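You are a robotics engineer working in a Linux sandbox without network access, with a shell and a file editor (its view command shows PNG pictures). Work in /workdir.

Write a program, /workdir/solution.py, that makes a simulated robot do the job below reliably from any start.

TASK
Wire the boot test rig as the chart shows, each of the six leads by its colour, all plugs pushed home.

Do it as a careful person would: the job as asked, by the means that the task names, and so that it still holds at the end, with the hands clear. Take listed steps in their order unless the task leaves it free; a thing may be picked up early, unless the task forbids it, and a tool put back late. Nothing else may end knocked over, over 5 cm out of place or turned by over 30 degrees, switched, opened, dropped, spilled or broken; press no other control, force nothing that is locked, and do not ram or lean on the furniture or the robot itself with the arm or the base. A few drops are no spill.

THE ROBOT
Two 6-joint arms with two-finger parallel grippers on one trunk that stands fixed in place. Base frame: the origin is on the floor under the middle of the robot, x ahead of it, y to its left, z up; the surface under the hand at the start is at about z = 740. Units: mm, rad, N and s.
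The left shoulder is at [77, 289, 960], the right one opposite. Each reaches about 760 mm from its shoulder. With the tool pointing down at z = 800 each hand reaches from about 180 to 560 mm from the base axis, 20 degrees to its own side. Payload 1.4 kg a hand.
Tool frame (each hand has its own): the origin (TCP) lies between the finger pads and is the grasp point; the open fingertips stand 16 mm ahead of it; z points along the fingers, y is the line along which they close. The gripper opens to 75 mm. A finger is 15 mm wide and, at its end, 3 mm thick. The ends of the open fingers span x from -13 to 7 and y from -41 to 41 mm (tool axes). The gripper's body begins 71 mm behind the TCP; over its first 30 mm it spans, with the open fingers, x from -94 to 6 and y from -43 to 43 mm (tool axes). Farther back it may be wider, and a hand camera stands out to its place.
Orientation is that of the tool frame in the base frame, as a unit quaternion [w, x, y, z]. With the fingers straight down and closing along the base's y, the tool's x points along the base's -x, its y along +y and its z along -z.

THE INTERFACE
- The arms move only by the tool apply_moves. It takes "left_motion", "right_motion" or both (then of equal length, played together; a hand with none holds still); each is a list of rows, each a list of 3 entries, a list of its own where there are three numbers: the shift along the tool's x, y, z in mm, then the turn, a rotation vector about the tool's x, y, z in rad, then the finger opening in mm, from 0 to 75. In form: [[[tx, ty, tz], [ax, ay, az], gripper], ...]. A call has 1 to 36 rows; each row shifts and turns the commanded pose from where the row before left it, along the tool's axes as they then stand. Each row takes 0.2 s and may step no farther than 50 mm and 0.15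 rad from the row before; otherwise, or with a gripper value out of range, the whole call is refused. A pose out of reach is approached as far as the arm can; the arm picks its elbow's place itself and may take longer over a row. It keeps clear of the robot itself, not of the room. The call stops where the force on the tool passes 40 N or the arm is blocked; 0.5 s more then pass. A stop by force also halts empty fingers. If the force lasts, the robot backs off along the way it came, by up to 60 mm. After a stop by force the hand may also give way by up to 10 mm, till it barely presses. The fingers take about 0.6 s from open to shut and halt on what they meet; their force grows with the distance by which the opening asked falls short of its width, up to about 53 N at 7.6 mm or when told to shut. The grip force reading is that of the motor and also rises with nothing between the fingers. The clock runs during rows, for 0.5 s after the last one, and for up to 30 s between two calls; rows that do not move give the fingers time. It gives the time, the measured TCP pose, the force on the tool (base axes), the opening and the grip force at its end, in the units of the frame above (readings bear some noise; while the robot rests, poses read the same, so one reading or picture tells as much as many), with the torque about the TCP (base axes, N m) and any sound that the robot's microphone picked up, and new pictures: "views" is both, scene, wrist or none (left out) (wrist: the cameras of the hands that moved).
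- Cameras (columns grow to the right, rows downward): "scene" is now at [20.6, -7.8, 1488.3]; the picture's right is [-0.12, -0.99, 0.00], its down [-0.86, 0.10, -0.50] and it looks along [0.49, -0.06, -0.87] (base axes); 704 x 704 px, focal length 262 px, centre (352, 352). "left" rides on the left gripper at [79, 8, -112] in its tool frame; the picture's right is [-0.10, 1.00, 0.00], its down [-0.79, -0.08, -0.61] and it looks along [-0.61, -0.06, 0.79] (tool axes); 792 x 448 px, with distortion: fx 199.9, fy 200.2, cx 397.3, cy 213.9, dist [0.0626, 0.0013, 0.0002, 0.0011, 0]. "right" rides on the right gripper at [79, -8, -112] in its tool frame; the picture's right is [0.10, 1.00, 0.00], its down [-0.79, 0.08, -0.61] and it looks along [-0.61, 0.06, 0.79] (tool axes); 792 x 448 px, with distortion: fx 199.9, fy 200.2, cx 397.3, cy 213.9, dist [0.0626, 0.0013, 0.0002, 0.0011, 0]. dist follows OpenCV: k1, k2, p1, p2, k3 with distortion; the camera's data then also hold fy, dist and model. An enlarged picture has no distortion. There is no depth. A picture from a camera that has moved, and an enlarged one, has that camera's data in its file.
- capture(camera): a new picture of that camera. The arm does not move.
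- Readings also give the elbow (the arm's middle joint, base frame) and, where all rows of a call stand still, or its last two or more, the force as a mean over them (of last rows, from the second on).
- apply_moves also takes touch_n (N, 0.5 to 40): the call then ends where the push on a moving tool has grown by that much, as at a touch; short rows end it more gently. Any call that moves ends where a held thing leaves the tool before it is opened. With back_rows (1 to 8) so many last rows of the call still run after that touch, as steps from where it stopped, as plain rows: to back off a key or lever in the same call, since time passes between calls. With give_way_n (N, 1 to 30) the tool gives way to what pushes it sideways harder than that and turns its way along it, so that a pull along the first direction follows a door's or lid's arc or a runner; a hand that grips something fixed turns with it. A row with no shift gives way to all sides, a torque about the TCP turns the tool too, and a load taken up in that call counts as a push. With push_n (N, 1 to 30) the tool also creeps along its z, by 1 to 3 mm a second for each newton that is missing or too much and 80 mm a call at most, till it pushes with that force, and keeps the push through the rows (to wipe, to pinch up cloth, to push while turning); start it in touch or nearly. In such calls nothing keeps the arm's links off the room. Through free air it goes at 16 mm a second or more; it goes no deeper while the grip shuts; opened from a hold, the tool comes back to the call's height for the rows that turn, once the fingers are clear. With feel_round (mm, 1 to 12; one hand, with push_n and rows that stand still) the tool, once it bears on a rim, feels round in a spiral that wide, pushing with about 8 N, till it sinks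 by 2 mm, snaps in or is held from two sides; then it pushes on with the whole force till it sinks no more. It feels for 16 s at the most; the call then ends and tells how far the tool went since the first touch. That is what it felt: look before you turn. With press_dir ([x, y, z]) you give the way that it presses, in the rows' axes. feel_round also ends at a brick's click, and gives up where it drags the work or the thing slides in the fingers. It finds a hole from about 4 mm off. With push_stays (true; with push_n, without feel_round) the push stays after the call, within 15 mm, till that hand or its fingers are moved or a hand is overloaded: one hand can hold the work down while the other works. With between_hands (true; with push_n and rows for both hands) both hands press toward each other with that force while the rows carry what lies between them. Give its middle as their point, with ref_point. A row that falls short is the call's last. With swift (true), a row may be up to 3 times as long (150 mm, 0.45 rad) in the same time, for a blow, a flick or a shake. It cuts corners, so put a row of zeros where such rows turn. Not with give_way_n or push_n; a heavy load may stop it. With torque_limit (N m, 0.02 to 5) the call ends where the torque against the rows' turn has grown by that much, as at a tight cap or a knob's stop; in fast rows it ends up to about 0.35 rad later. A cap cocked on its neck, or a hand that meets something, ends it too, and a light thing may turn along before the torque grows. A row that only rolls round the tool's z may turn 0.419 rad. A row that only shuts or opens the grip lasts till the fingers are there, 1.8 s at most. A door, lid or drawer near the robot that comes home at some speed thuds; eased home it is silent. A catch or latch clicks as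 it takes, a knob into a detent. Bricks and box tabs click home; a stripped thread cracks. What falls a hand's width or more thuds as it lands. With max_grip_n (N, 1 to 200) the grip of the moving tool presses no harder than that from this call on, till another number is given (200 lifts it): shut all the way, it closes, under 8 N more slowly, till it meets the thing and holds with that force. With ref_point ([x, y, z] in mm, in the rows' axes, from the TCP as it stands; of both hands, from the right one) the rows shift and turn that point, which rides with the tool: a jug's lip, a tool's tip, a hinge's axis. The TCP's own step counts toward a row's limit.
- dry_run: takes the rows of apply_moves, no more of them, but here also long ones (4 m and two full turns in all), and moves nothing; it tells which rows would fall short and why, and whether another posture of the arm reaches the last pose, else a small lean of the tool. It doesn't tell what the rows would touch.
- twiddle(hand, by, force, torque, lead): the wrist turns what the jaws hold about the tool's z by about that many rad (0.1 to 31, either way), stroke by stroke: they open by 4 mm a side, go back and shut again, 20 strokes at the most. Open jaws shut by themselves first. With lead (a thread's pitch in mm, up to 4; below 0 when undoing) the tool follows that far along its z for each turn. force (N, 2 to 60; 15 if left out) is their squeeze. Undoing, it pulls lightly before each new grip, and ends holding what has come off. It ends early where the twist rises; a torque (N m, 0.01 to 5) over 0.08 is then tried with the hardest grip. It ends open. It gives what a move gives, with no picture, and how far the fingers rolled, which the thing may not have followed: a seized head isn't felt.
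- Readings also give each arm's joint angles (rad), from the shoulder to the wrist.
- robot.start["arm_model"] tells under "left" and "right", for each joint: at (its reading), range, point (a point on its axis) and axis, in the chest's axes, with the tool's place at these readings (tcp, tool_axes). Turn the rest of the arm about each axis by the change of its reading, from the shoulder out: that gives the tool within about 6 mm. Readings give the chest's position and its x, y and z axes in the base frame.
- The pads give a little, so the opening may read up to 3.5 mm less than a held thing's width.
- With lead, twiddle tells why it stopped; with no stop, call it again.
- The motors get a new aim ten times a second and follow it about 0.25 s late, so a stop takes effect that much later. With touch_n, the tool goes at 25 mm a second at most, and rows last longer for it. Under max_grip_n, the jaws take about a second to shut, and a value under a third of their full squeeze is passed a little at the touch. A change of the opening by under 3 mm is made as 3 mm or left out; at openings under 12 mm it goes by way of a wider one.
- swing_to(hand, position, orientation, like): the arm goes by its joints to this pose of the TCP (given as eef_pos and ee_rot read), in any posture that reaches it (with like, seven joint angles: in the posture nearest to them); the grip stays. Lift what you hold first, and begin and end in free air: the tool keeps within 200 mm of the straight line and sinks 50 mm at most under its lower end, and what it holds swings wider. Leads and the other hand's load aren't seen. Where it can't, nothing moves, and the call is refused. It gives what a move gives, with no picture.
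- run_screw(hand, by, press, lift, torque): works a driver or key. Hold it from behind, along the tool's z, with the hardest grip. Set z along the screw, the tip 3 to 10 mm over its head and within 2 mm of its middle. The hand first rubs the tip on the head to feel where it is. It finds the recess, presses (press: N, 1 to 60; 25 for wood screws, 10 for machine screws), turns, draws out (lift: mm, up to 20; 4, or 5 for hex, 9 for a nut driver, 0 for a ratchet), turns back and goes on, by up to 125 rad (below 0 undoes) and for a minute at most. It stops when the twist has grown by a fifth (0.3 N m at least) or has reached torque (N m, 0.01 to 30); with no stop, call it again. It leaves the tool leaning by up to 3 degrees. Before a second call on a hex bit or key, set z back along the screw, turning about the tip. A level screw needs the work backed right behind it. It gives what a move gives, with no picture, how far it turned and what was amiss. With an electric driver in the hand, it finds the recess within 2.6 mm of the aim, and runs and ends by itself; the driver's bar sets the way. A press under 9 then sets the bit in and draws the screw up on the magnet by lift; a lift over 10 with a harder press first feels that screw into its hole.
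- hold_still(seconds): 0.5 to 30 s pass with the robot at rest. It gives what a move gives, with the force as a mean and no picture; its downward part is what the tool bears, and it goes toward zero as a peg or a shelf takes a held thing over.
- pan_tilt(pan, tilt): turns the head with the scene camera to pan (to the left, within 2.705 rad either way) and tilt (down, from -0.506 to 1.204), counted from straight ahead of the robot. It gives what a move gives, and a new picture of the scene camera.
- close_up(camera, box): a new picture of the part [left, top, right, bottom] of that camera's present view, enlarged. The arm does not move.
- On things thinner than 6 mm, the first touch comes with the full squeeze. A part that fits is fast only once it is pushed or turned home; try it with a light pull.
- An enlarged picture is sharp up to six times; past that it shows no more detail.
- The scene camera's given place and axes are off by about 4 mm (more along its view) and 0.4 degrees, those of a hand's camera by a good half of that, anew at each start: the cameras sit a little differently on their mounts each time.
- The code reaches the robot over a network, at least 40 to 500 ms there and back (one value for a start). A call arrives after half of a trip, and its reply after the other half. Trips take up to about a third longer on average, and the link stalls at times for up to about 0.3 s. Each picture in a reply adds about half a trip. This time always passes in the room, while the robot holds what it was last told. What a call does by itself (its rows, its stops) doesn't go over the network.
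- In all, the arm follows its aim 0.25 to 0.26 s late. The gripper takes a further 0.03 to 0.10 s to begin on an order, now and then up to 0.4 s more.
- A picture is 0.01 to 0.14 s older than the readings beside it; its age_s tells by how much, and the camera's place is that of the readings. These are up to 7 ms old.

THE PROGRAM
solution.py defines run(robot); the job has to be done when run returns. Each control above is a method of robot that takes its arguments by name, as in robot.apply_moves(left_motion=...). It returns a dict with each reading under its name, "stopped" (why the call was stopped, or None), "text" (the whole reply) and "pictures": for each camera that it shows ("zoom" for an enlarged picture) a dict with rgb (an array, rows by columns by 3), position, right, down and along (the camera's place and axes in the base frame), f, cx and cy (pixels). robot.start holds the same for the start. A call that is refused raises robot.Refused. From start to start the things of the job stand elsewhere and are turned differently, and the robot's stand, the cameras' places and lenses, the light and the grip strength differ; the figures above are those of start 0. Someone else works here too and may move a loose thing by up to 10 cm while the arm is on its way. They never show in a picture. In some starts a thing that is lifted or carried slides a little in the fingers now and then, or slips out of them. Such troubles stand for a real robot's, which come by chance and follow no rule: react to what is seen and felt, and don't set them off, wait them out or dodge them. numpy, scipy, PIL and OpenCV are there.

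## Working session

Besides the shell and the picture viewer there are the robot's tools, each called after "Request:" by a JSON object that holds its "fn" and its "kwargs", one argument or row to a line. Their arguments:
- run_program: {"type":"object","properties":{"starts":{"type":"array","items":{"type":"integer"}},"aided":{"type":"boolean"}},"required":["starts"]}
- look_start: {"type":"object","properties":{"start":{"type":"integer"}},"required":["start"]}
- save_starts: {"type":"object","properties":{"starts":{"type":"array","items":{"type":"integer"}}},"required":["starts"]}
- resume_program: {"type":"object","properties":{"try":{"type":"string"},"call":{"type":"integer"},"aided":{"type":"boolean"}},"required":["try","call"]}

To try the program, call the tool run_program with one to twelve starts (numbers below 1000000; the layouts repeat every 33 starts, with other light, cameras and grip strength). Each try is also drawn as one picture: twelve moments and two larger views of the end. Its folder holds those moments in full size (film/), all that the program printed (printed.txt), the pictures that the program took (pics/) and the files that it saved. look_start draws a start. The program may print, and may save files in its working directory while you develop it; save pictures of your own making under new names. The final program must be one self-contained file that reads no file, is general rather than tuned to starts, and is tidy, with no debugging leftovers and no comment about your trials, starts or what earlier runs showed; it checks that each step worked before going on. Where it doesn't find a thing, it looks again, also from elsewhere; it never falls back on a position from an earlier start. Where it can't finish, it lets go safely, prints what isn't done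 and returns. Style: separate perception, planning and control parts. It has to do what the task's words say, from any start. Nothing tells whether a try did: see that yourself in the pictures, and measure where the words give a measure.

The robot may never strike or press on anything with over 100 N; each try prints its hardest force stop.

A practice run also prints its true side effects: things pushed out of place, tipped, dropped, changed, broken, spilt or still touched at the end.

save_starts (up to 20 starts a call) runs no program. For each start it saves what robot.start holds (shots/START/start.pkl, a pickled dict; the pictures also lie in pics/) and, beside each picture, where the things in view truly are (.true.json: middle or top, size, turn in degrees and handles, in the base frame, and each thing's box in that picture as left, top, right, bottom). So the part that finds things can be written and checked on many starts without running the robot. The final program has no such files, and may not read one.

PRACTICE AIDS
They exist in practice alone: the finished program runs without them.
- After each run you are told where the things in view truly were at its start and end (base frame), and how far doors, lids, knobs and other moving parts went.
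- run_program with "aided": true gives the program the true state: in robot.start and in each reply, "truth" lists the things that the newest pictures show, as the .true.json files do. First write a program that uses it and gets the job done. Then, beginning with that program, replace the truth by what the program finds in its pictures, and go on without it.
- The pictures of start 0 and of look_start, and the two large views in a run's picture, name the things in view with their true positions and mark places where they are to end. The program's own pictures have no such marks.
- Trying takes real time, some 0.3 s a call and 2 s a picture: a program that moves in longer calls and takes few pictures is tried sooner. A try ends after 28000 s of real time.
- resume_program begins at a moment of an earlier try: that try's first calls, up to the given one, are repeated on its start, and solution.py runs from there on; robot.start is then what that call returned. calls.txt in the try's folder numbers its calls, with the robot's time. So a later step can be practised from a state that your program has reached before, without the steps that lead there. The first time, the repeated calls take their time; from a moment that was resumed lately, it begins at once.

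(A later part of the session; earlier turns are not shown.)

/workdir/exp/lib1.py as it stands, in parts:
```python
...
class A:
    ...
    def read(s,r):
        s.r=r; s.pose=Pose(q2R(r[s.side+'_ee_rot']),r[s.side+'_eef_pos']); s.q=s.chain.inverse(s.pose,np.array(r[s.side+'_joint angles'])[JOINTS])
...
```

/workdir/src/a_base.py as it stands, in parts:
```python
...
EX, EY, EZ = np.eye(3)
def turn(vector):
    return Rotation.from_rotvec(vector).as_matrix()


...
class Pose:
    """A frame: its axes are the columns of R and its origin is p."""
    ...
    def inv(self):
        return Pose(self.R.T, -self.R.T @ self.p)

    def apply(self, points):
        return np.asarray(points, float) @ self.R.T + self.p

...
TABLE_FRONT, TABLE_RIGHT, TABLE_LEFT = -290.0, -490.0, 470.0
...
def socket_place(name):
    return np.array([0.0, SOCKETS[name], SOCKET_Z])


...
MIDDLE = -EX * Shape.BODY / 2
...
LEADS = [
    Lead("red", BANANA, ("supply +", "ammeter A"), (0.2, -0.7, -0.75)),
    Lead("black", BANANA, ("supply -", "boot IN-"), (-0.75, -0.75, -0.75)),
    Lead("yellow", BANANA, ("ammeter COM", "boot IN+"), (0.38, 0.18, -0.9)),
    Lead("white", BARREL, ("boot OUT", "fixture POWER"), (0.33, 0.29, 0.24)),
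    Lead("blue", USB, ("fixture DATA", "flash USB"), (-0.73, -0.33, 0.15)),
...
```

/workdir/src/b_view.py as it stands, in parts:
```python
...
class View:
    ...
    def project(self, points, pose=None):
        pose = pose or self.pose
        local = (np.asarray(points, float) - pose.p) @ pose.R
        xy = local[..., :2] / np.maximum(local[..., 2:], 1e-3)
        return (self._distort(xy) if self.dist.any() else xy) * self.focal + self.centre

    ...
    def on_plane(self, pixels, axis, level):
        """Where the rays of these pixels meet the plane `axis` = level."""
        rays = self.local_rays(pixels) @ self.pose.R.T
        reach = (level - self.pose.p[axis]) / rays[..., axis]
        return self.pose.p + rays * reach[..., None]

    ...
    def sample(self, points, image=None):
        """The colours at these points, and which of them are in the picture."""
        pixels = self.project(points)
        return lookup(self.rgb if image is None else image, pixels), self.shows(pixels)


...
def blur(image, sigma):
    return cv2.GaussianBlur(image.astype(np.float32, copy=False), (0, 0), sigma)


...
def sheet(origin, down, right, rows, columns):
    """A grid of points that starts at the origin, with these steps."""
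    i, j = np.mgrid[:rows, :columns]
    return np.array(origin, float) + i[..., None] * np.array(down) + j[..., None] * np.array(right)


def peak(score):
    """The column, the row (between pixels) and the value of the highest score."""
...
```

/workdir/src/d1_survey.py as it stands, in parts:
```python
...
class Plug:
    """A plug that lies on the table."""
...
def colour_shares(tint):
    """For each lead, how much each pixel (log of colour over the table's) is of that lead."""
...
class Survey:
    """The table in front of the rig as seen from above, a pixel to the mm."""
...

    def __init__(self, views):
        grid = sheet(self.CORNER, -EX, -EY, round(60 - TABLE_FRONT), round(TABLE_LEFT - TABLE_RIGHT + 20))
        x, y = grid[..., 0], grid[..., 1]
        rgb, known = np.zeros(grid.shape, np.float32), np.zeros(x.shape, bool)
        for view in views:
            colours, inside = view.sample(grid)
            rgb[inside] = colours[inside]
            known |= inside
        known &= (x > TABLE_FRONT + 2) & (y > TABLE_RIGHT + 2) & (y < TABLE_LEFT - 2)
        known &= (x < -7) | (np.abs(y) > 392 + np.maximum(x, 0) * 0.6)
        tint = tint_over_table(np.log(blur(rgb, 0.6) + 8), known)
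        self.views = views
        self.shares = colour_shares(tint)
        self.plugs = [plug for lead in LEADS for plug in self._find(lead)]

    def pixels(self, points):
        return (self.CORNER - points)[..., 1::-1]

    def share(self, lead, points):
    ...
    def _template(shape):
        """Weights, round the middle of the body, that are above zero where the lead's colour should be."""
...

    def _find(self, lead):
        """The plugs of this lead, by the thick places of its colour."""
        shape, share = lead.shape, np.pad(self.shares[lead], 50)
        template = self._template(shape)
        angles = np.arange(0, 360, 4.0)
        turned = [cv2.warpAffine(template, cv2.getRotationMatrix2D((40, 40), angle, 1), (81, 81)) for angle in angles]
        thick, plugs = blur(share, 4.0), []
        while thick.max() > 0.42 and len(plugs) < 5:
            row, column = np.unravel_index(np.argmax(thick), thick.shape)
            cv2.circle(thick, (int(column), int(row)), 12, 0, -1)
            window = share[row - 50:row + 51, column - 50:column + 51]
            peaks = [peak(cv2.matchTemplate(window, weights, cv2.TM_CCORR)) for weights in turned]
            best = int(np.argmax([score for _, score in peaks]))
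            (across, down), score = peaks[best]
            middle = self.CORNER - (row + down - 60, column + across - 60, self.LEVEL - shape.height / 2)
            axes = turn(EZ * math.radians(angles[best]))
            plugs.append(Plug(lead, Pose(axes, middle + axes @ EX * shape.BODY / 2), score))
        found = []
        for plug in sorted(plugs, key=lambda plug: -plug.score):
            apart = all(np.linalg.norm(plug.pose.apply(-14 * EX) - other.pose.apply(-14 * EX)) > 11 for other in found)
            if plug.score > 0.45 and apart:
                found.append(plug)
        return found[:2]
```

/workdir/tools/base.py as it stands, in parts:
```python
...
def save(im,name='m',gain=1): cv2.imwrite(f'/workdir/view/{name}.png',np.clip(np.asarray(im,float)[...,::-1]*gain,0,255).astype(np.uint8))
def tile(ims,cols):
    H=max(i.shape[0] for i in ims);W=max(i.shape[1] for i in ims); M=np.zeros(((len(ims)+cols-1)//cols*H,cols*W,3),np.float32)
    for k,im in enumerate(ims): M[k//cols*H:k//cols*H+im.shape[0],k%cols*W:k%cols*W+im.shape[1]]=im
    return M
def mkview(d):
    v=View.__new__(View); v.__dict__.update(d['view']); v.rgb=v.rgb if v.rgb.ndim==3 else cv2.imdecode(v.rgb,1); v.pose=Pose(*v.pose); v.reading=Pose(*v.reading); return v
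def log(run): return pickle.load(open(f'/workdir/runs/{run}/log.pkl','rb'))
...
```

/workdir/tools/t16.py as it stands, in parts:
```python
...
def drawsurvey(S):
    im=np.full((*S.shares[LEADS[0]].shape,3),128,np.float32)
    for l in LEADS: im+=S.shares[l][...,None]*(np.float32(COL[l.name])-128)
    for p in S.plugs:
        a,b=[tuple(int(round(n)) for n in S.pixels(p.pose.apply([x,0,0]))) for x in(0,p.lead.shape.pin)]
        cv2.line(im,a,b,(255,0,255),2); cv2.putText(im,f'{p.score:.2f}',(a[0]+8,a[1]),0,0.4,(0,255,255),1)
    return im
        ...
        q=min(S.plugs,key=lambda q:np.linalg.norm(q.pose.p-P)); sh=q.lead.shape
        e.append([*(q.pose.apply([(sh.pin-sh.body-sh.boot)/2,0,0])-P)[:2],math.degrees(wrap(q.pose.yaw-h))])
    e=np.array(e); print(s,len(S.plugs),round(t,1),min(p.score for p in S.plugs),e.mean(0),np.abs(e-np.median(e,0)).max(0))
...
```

View /workdir/view/m.png

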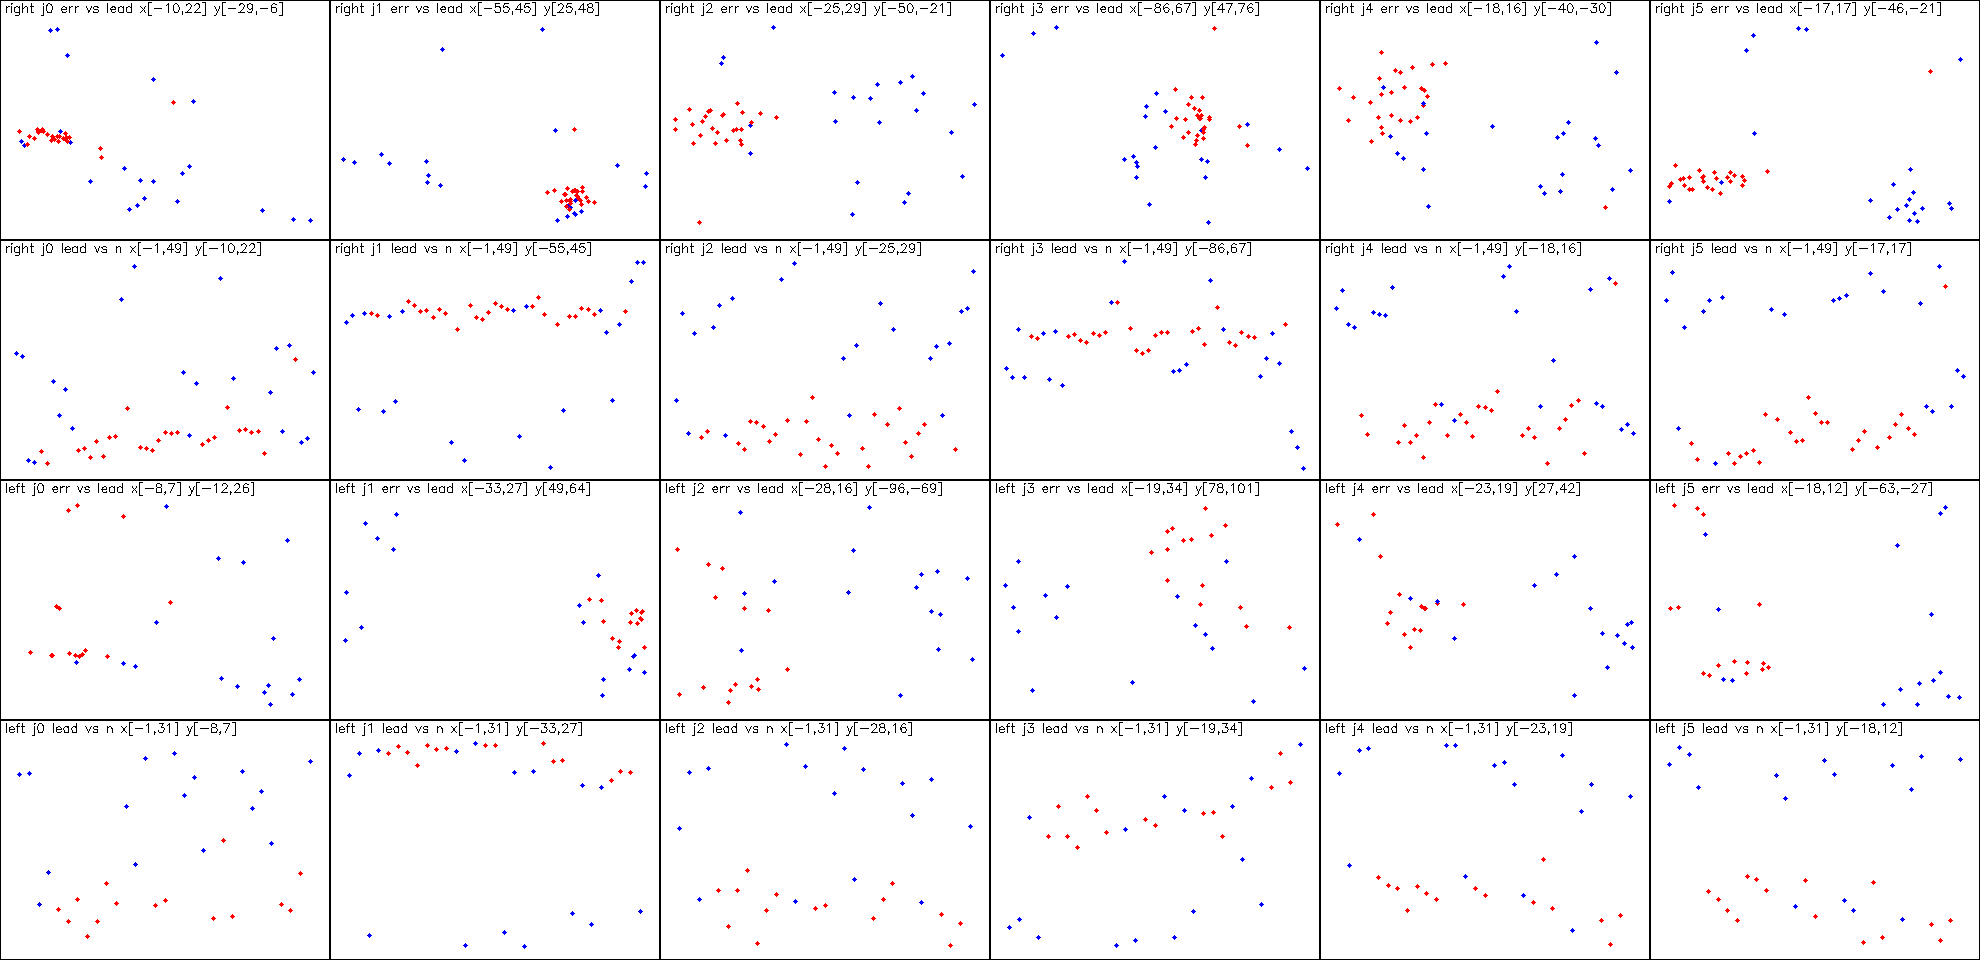

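```bash
cd /workdir && cat > tools/t25.py <<'EOF'
exec(open('tools/base.py').read())
np.set_printoptions(precision=0)
L=log(sys.argv[1]); lo,hi=int(sys.argv[2]),int(sys.argv[3])
for i,d in enumerate(L):
    if d['tag']=='look' and lo<=i<=hi and d['side']==sys.argv[4] and L[i-1]['tag']!='ease': print(i,d['tool'][1],'lead',(d['aim']-d['q'])*1000,'slack',d['slack'][0]*1000,d['slack'][1]*1000)
EOF
python tools/t25.py 016_start0 0 170 right | sed 's/\.//g; s/  */ /g'
```

```text
3 [-72 -80 136] lead [ 8 15 -7 -13 8 10] slack [ -6 -23 -11 -13 -11 -11] [ 7 19 11 14 9 11]
4 [-67 -73 49] lead [ 7 19 15 -19 11 15] slack [ -6 -23 -11 -16 -11 -11] [ 7 19 13 14 10 13]
6 [-75 -72 37] lead [ -9 -26 -16 17 5 -10] slack [ -6 -25 -11 -30 -11 -11] [ 7 27 12 15 10 13]
8 [-53 -65 43] lead [ -9 20 10 -19 5 6] slack [ -6 -25 -11 -25 -11 -11] [ 7 23 11 15 7 9]
14 [-34 -65 73] lead [ 3 -27 12 13 7 9] slack [ -9 -26 -15 -25 -12 -15] [ 7 19 11 12 7 9]
18 [-71 -3 50] lead [ -2 18 18 -21 7 10] slack [-10 -26 -12 -23 -11 -12] [ 3 19 14 10 7 10]
20 [-76 -8 42] lead [ 2 -22 -16 15 7 -15] slack [-10 -24 -12 -32 -11 -12] [ 3 22 16 12 7 10]
22 [-47 0 46] lead [ -4 21 19 -25 11 11] slack [-10 -24 -12 -29 -11 -12] [ 3 22 18 12 9 10]
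38 [-27 -1 42] lead [ 16 -42 24 36 -8 9] slack [ -5 -33 -16 4 -8 -8] [10 20 21 14 9 10]
42 [-28 -1 42] lead [ 21 -50 28 66 -10 8] slack [ -1 -42 -12 35 -13 -8] [15 12 25 36 9 9]
60 [-48 -9 38] lead [ 5 21 4 -14 13 10] slack [ -5 -34 -15 10 -8 -9] [ 8 21 14 12 11 12]
62 [-38 -3 38] lead [ -5 -39 -11 -14 15 11] slack [ -5 -36 -15 -18 -8 -9] [ 8 27 14 -1 11 12]
64 [-60 -2 41] lead [ 3 23 7 -9 7 11] slack [ -5 -36 -15 -14 -8 -9] [ 6 25 11 -1 9 11]
72 [-35 -1 43] lead [ 20 -54 18 52 -8 15] slack [ -5 -45 -11 19 -13 -10] [13 19 14 5 9 13]
76 [-53 1 51] lead [ 4 -27 11 16 -0 12] slack [ -1 -36 -13 18 -17 -13] [ 8 14 13 32 9 12]
90 [-49 -10 41] lead [ 2 21 4 -18 11 10] slack [ -7 -37 -19 14 -11 -12] [ 7 20 11 17 10 10]
147 [-142 -245 40] lead [ 9 11 7 -5 -7 -6] slack [ -6 -33 -24 5 -8 -8] [ 7 15 9 19 10 10]
149 [-129 -247 46] lead [ -4 -22 -11 13 -8 -7] slack [ -6 -28 -18 -27 -8 -10] [ 7 30 9 16 10 10]
151 [ -61 -248 47] lead [ 9 15 8 -9 13 16] slack [ -6 -28 -18 -18 -8 -10] [ 7 22 8 16 11 13]
157 [ -33 -262 50] lead [ -6 35 16 -58 -12 -6] slack [ -8 -23 -31 -38 -11 -9] [ 7 31 12 32 12 13]
161 [ -32 -261 51] lead [ -5 44 17 -70 -11 -1] slack [ -8 -20 -29 -54 -11 -5] [ 7 38 15 29 8 11]
165 [ -30 -259 52] lead [ 5 44 26 -85 -12 -2] slack [ -8 -19 -29 -70 -12 -3] [ 7 40 20 31 5 11]
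```

```bash
cd /workdir && cat > tools/t26.py <<'EOF'
exec(open('tools/t16.py').read().split("if __name__")[0])
def topview(vs):
    grid=sheet(Survey.CORNER,-EX,-EY,round(60-TABLE_FRONT),round(TABLE_LEFT-TABLE_RIGHT+20)); rgb=np.zeros(grid.shape,np.float32)
    for v in vs:
        c,i=v.sample(grid); rgb[i]=c[i]
    return rgb
if __name__=='__main__':
  ims=[]
  for a in sys.argv[1:]:
    r,n=a.split(':'); L=log(r); n=int(n); vs=[mkview(d) for d in L[n:n+2]]; S=Survey(vs); ims+=[topview(vs)*1.3,drawsurvey(S)]
  save(tile(ims,2))
EOF
python tools/t26.py 016_start0:183 014_start28:1
```

```text
(no output)
```

View /workdir/view/m.png

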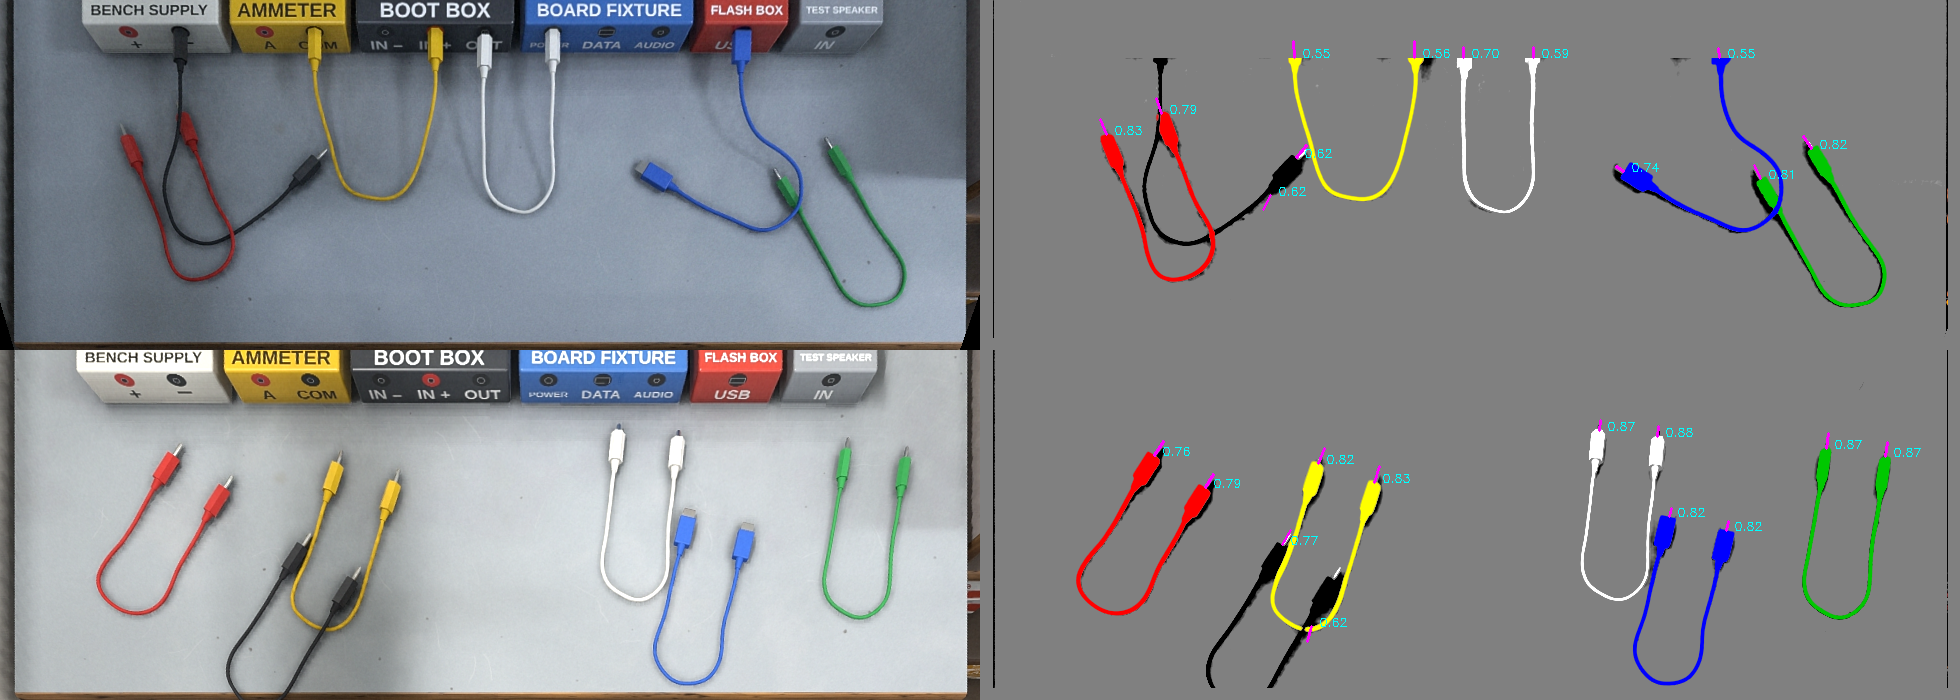

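```bash
cd /workdir && python - <<'EOF'
s=open('src/d1_survey.py').read()
s=s.replace("def __init__(self, views):\n        grid","def __init__(self, views, taken=()):\n        grid")
s=s.replace("""        self.views = views
        self.shares = colour_shares(tint)
""","""        self.shares = colour_shares(tint)
        self.open = np.ones(x.shape, np.float32)
        for socket in taken:
            boot = views[0].on_plane(views[0].project(socket_place(socket) - 30 * EX), 2, self.LEVEL)
            cv2.circle(self.open, np.round(self.pixels(boot)).astype(int).tolist(), 12, 0, -1)
""")
s=s.replace("known &= (x > TABLE_FRONT + 2) & (y > TABLE_RIGHT + 2) & (y < TABLE_LEFT - 2)","known &= (x > TABLE_FRONT + 2) & (y > TABLE_RIGHT + 5) & (y < TABLE_LEFT - 5)")
old=s[s.index('    def _find(self, lead):'):]
new='''    def _cable_side(self, lead, pose):
        """From 1 where the cable leaves the back of the plug to -1 where it leaves the front."""
        along, bend = np.arange(0, 50, 2.0), np.linspace(-1, 1, 15)[:, None, None]
        aside = bend * along ** 2 / 70 + np.array([-3, 0, 3])[:, None]
        ends = []
        for way in (-1, 1):
            points = MIDDLE + way * (along + 24 - np.abs(aside) / 3)[..., None] * EX + aside[..., None] * EY
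            ends.append(self.share(lead, pose.apply(points).reshape(-1, len(along), 3)).mean(1).max())
        return ends[0] - ends[1]

    def _find(self, lead):
        """The plugs of this lead, by the thick places of its colour."""
        shape, share = lead.shape, np.pad(self.shares[lead] * self.open, 50)
        template = self._template(shape)
        angles = np.arange(0, 360, 4.0)
        turned = [cv2.warpAffine(template, cv2.getRotationMatrix2D((40, 40), angle, 1), (81, 81)) for angle in angles]
        thick, plugs = blur(share, 4.0), []
        while thick.max() > 0.42 and len(plugs) < 10:
            row, column = np.unravel_index(np.argmax(thick), thick.shape)
            cv2.circle(thick, (int(column), int(row)), 12, 0, -1)
            window = share[row - 50:row + 51, column - 50:column + 51]
            peaks = [peak(cv2.matchTemplate(window, weights, cv2.TM_CCORR)) for weights in turned]
            scores = np.array([score for _, score in peaks])
            first = np.argmax(scores)
            for best in (first, np.argmax(scores * (np.cos(np.radians(angles - angles[first])) < -0.9))):
                (across, down), score = peaks[best]
                middle = self.CORNER - (row + down - 60, column + across - 60, self.LEVEL - shape.height / 2)
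                pose = Pose(turn(EZ * math.radians(angles[best])), middle) @ Pose(None, -MIDDLE)
                plugs.append(Plug(lead, pose, score + 0.2 * self._cable_side(lead, pose)))
        found = []
        for plug in sorted(plugs, key=lambda plug: -plug.score):
            offsets = [np.abs((other.pose.inv() @ plug.pose).apply(MIDDLE) - MIDDLE) for other in found]
            if plug.score > 0.5 and all(x > 30 or y > 11 for x, y, _ in offsets):
                found.append(plug)
        return found[:2]

    def clutter(self, pose, xs, ys, leads=LEADS):
        """How many square mm of these leads lie in a rectangle given in the frame of the pose."""
        patch = pose.apply(sheet((xs[0], ys[0], 0), EX, EY, round(xs[1] - xs[0]), round(ys[1] - ys[0])))
        return float(sum(self.share(lead, patch).sum() for lead in leads))
'''
s=s.replace(old,new); open('src/d1_survey.py','w').write(s)
EOF
sed -i 's/sh.body-sh.boot/sh.BODY-sh.BOOT/' tools/t16.py; python tools/t16.py; python tools/t26.py 016_start0:183 014_start28:1; df -h /workdir | tail -1; du -sh runs
```

```text
0 12 1.8 0.87702155 [-0.12  0.1  -0.03] [2.74 1.62 2.  ]
6 12 1.7 0.95175934 [ 0.77 -5.49 -0.21] [2.32 1.69 2.  ]
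10 12 1.7 0.9130542 [ 0.8   3.7  -0.42] [3.39 1.49 3.  ]
14 12 1.7 0.89427817 [ 5.53 -2.52 -0.17] [4.64 1.9  2.5 ]
15 12 1.7 0.9051903 [ 6.39  1.75 -0.44] [3.29 1.84 4.  ]
18 12 1.7 0.8925834 [ 6.29  3.67 -0.82] [3.22 2.51 2.  ]
21 12 1.7 0.9287946 [ 8.43 11.05 -0.06] [1.61 1.89 2.  ]
22 12 1.7 0.8409142 [ 9.85 -2.72  0.58] [3.9  2.03 2.  ]
25 12 1.7 0.93189293 [-0.9  -1.1  -0.18] [2.19 1.84 4.5 ]
28 12 1.7 0.76809275 [-0.78  1.78  0.57] [3.59 1.12 5.  ]
29 12 1.8 0.8916258 [ 6.02 -4.46 -0.27] [2.91 1.15 3.  ]
30 12 1.7 0.90052116 [1.66 0.19 0.47] [1.85 0.79 3.  ]
/dev/vda        252G  2.4G   79G   3% /
837M	runs
```

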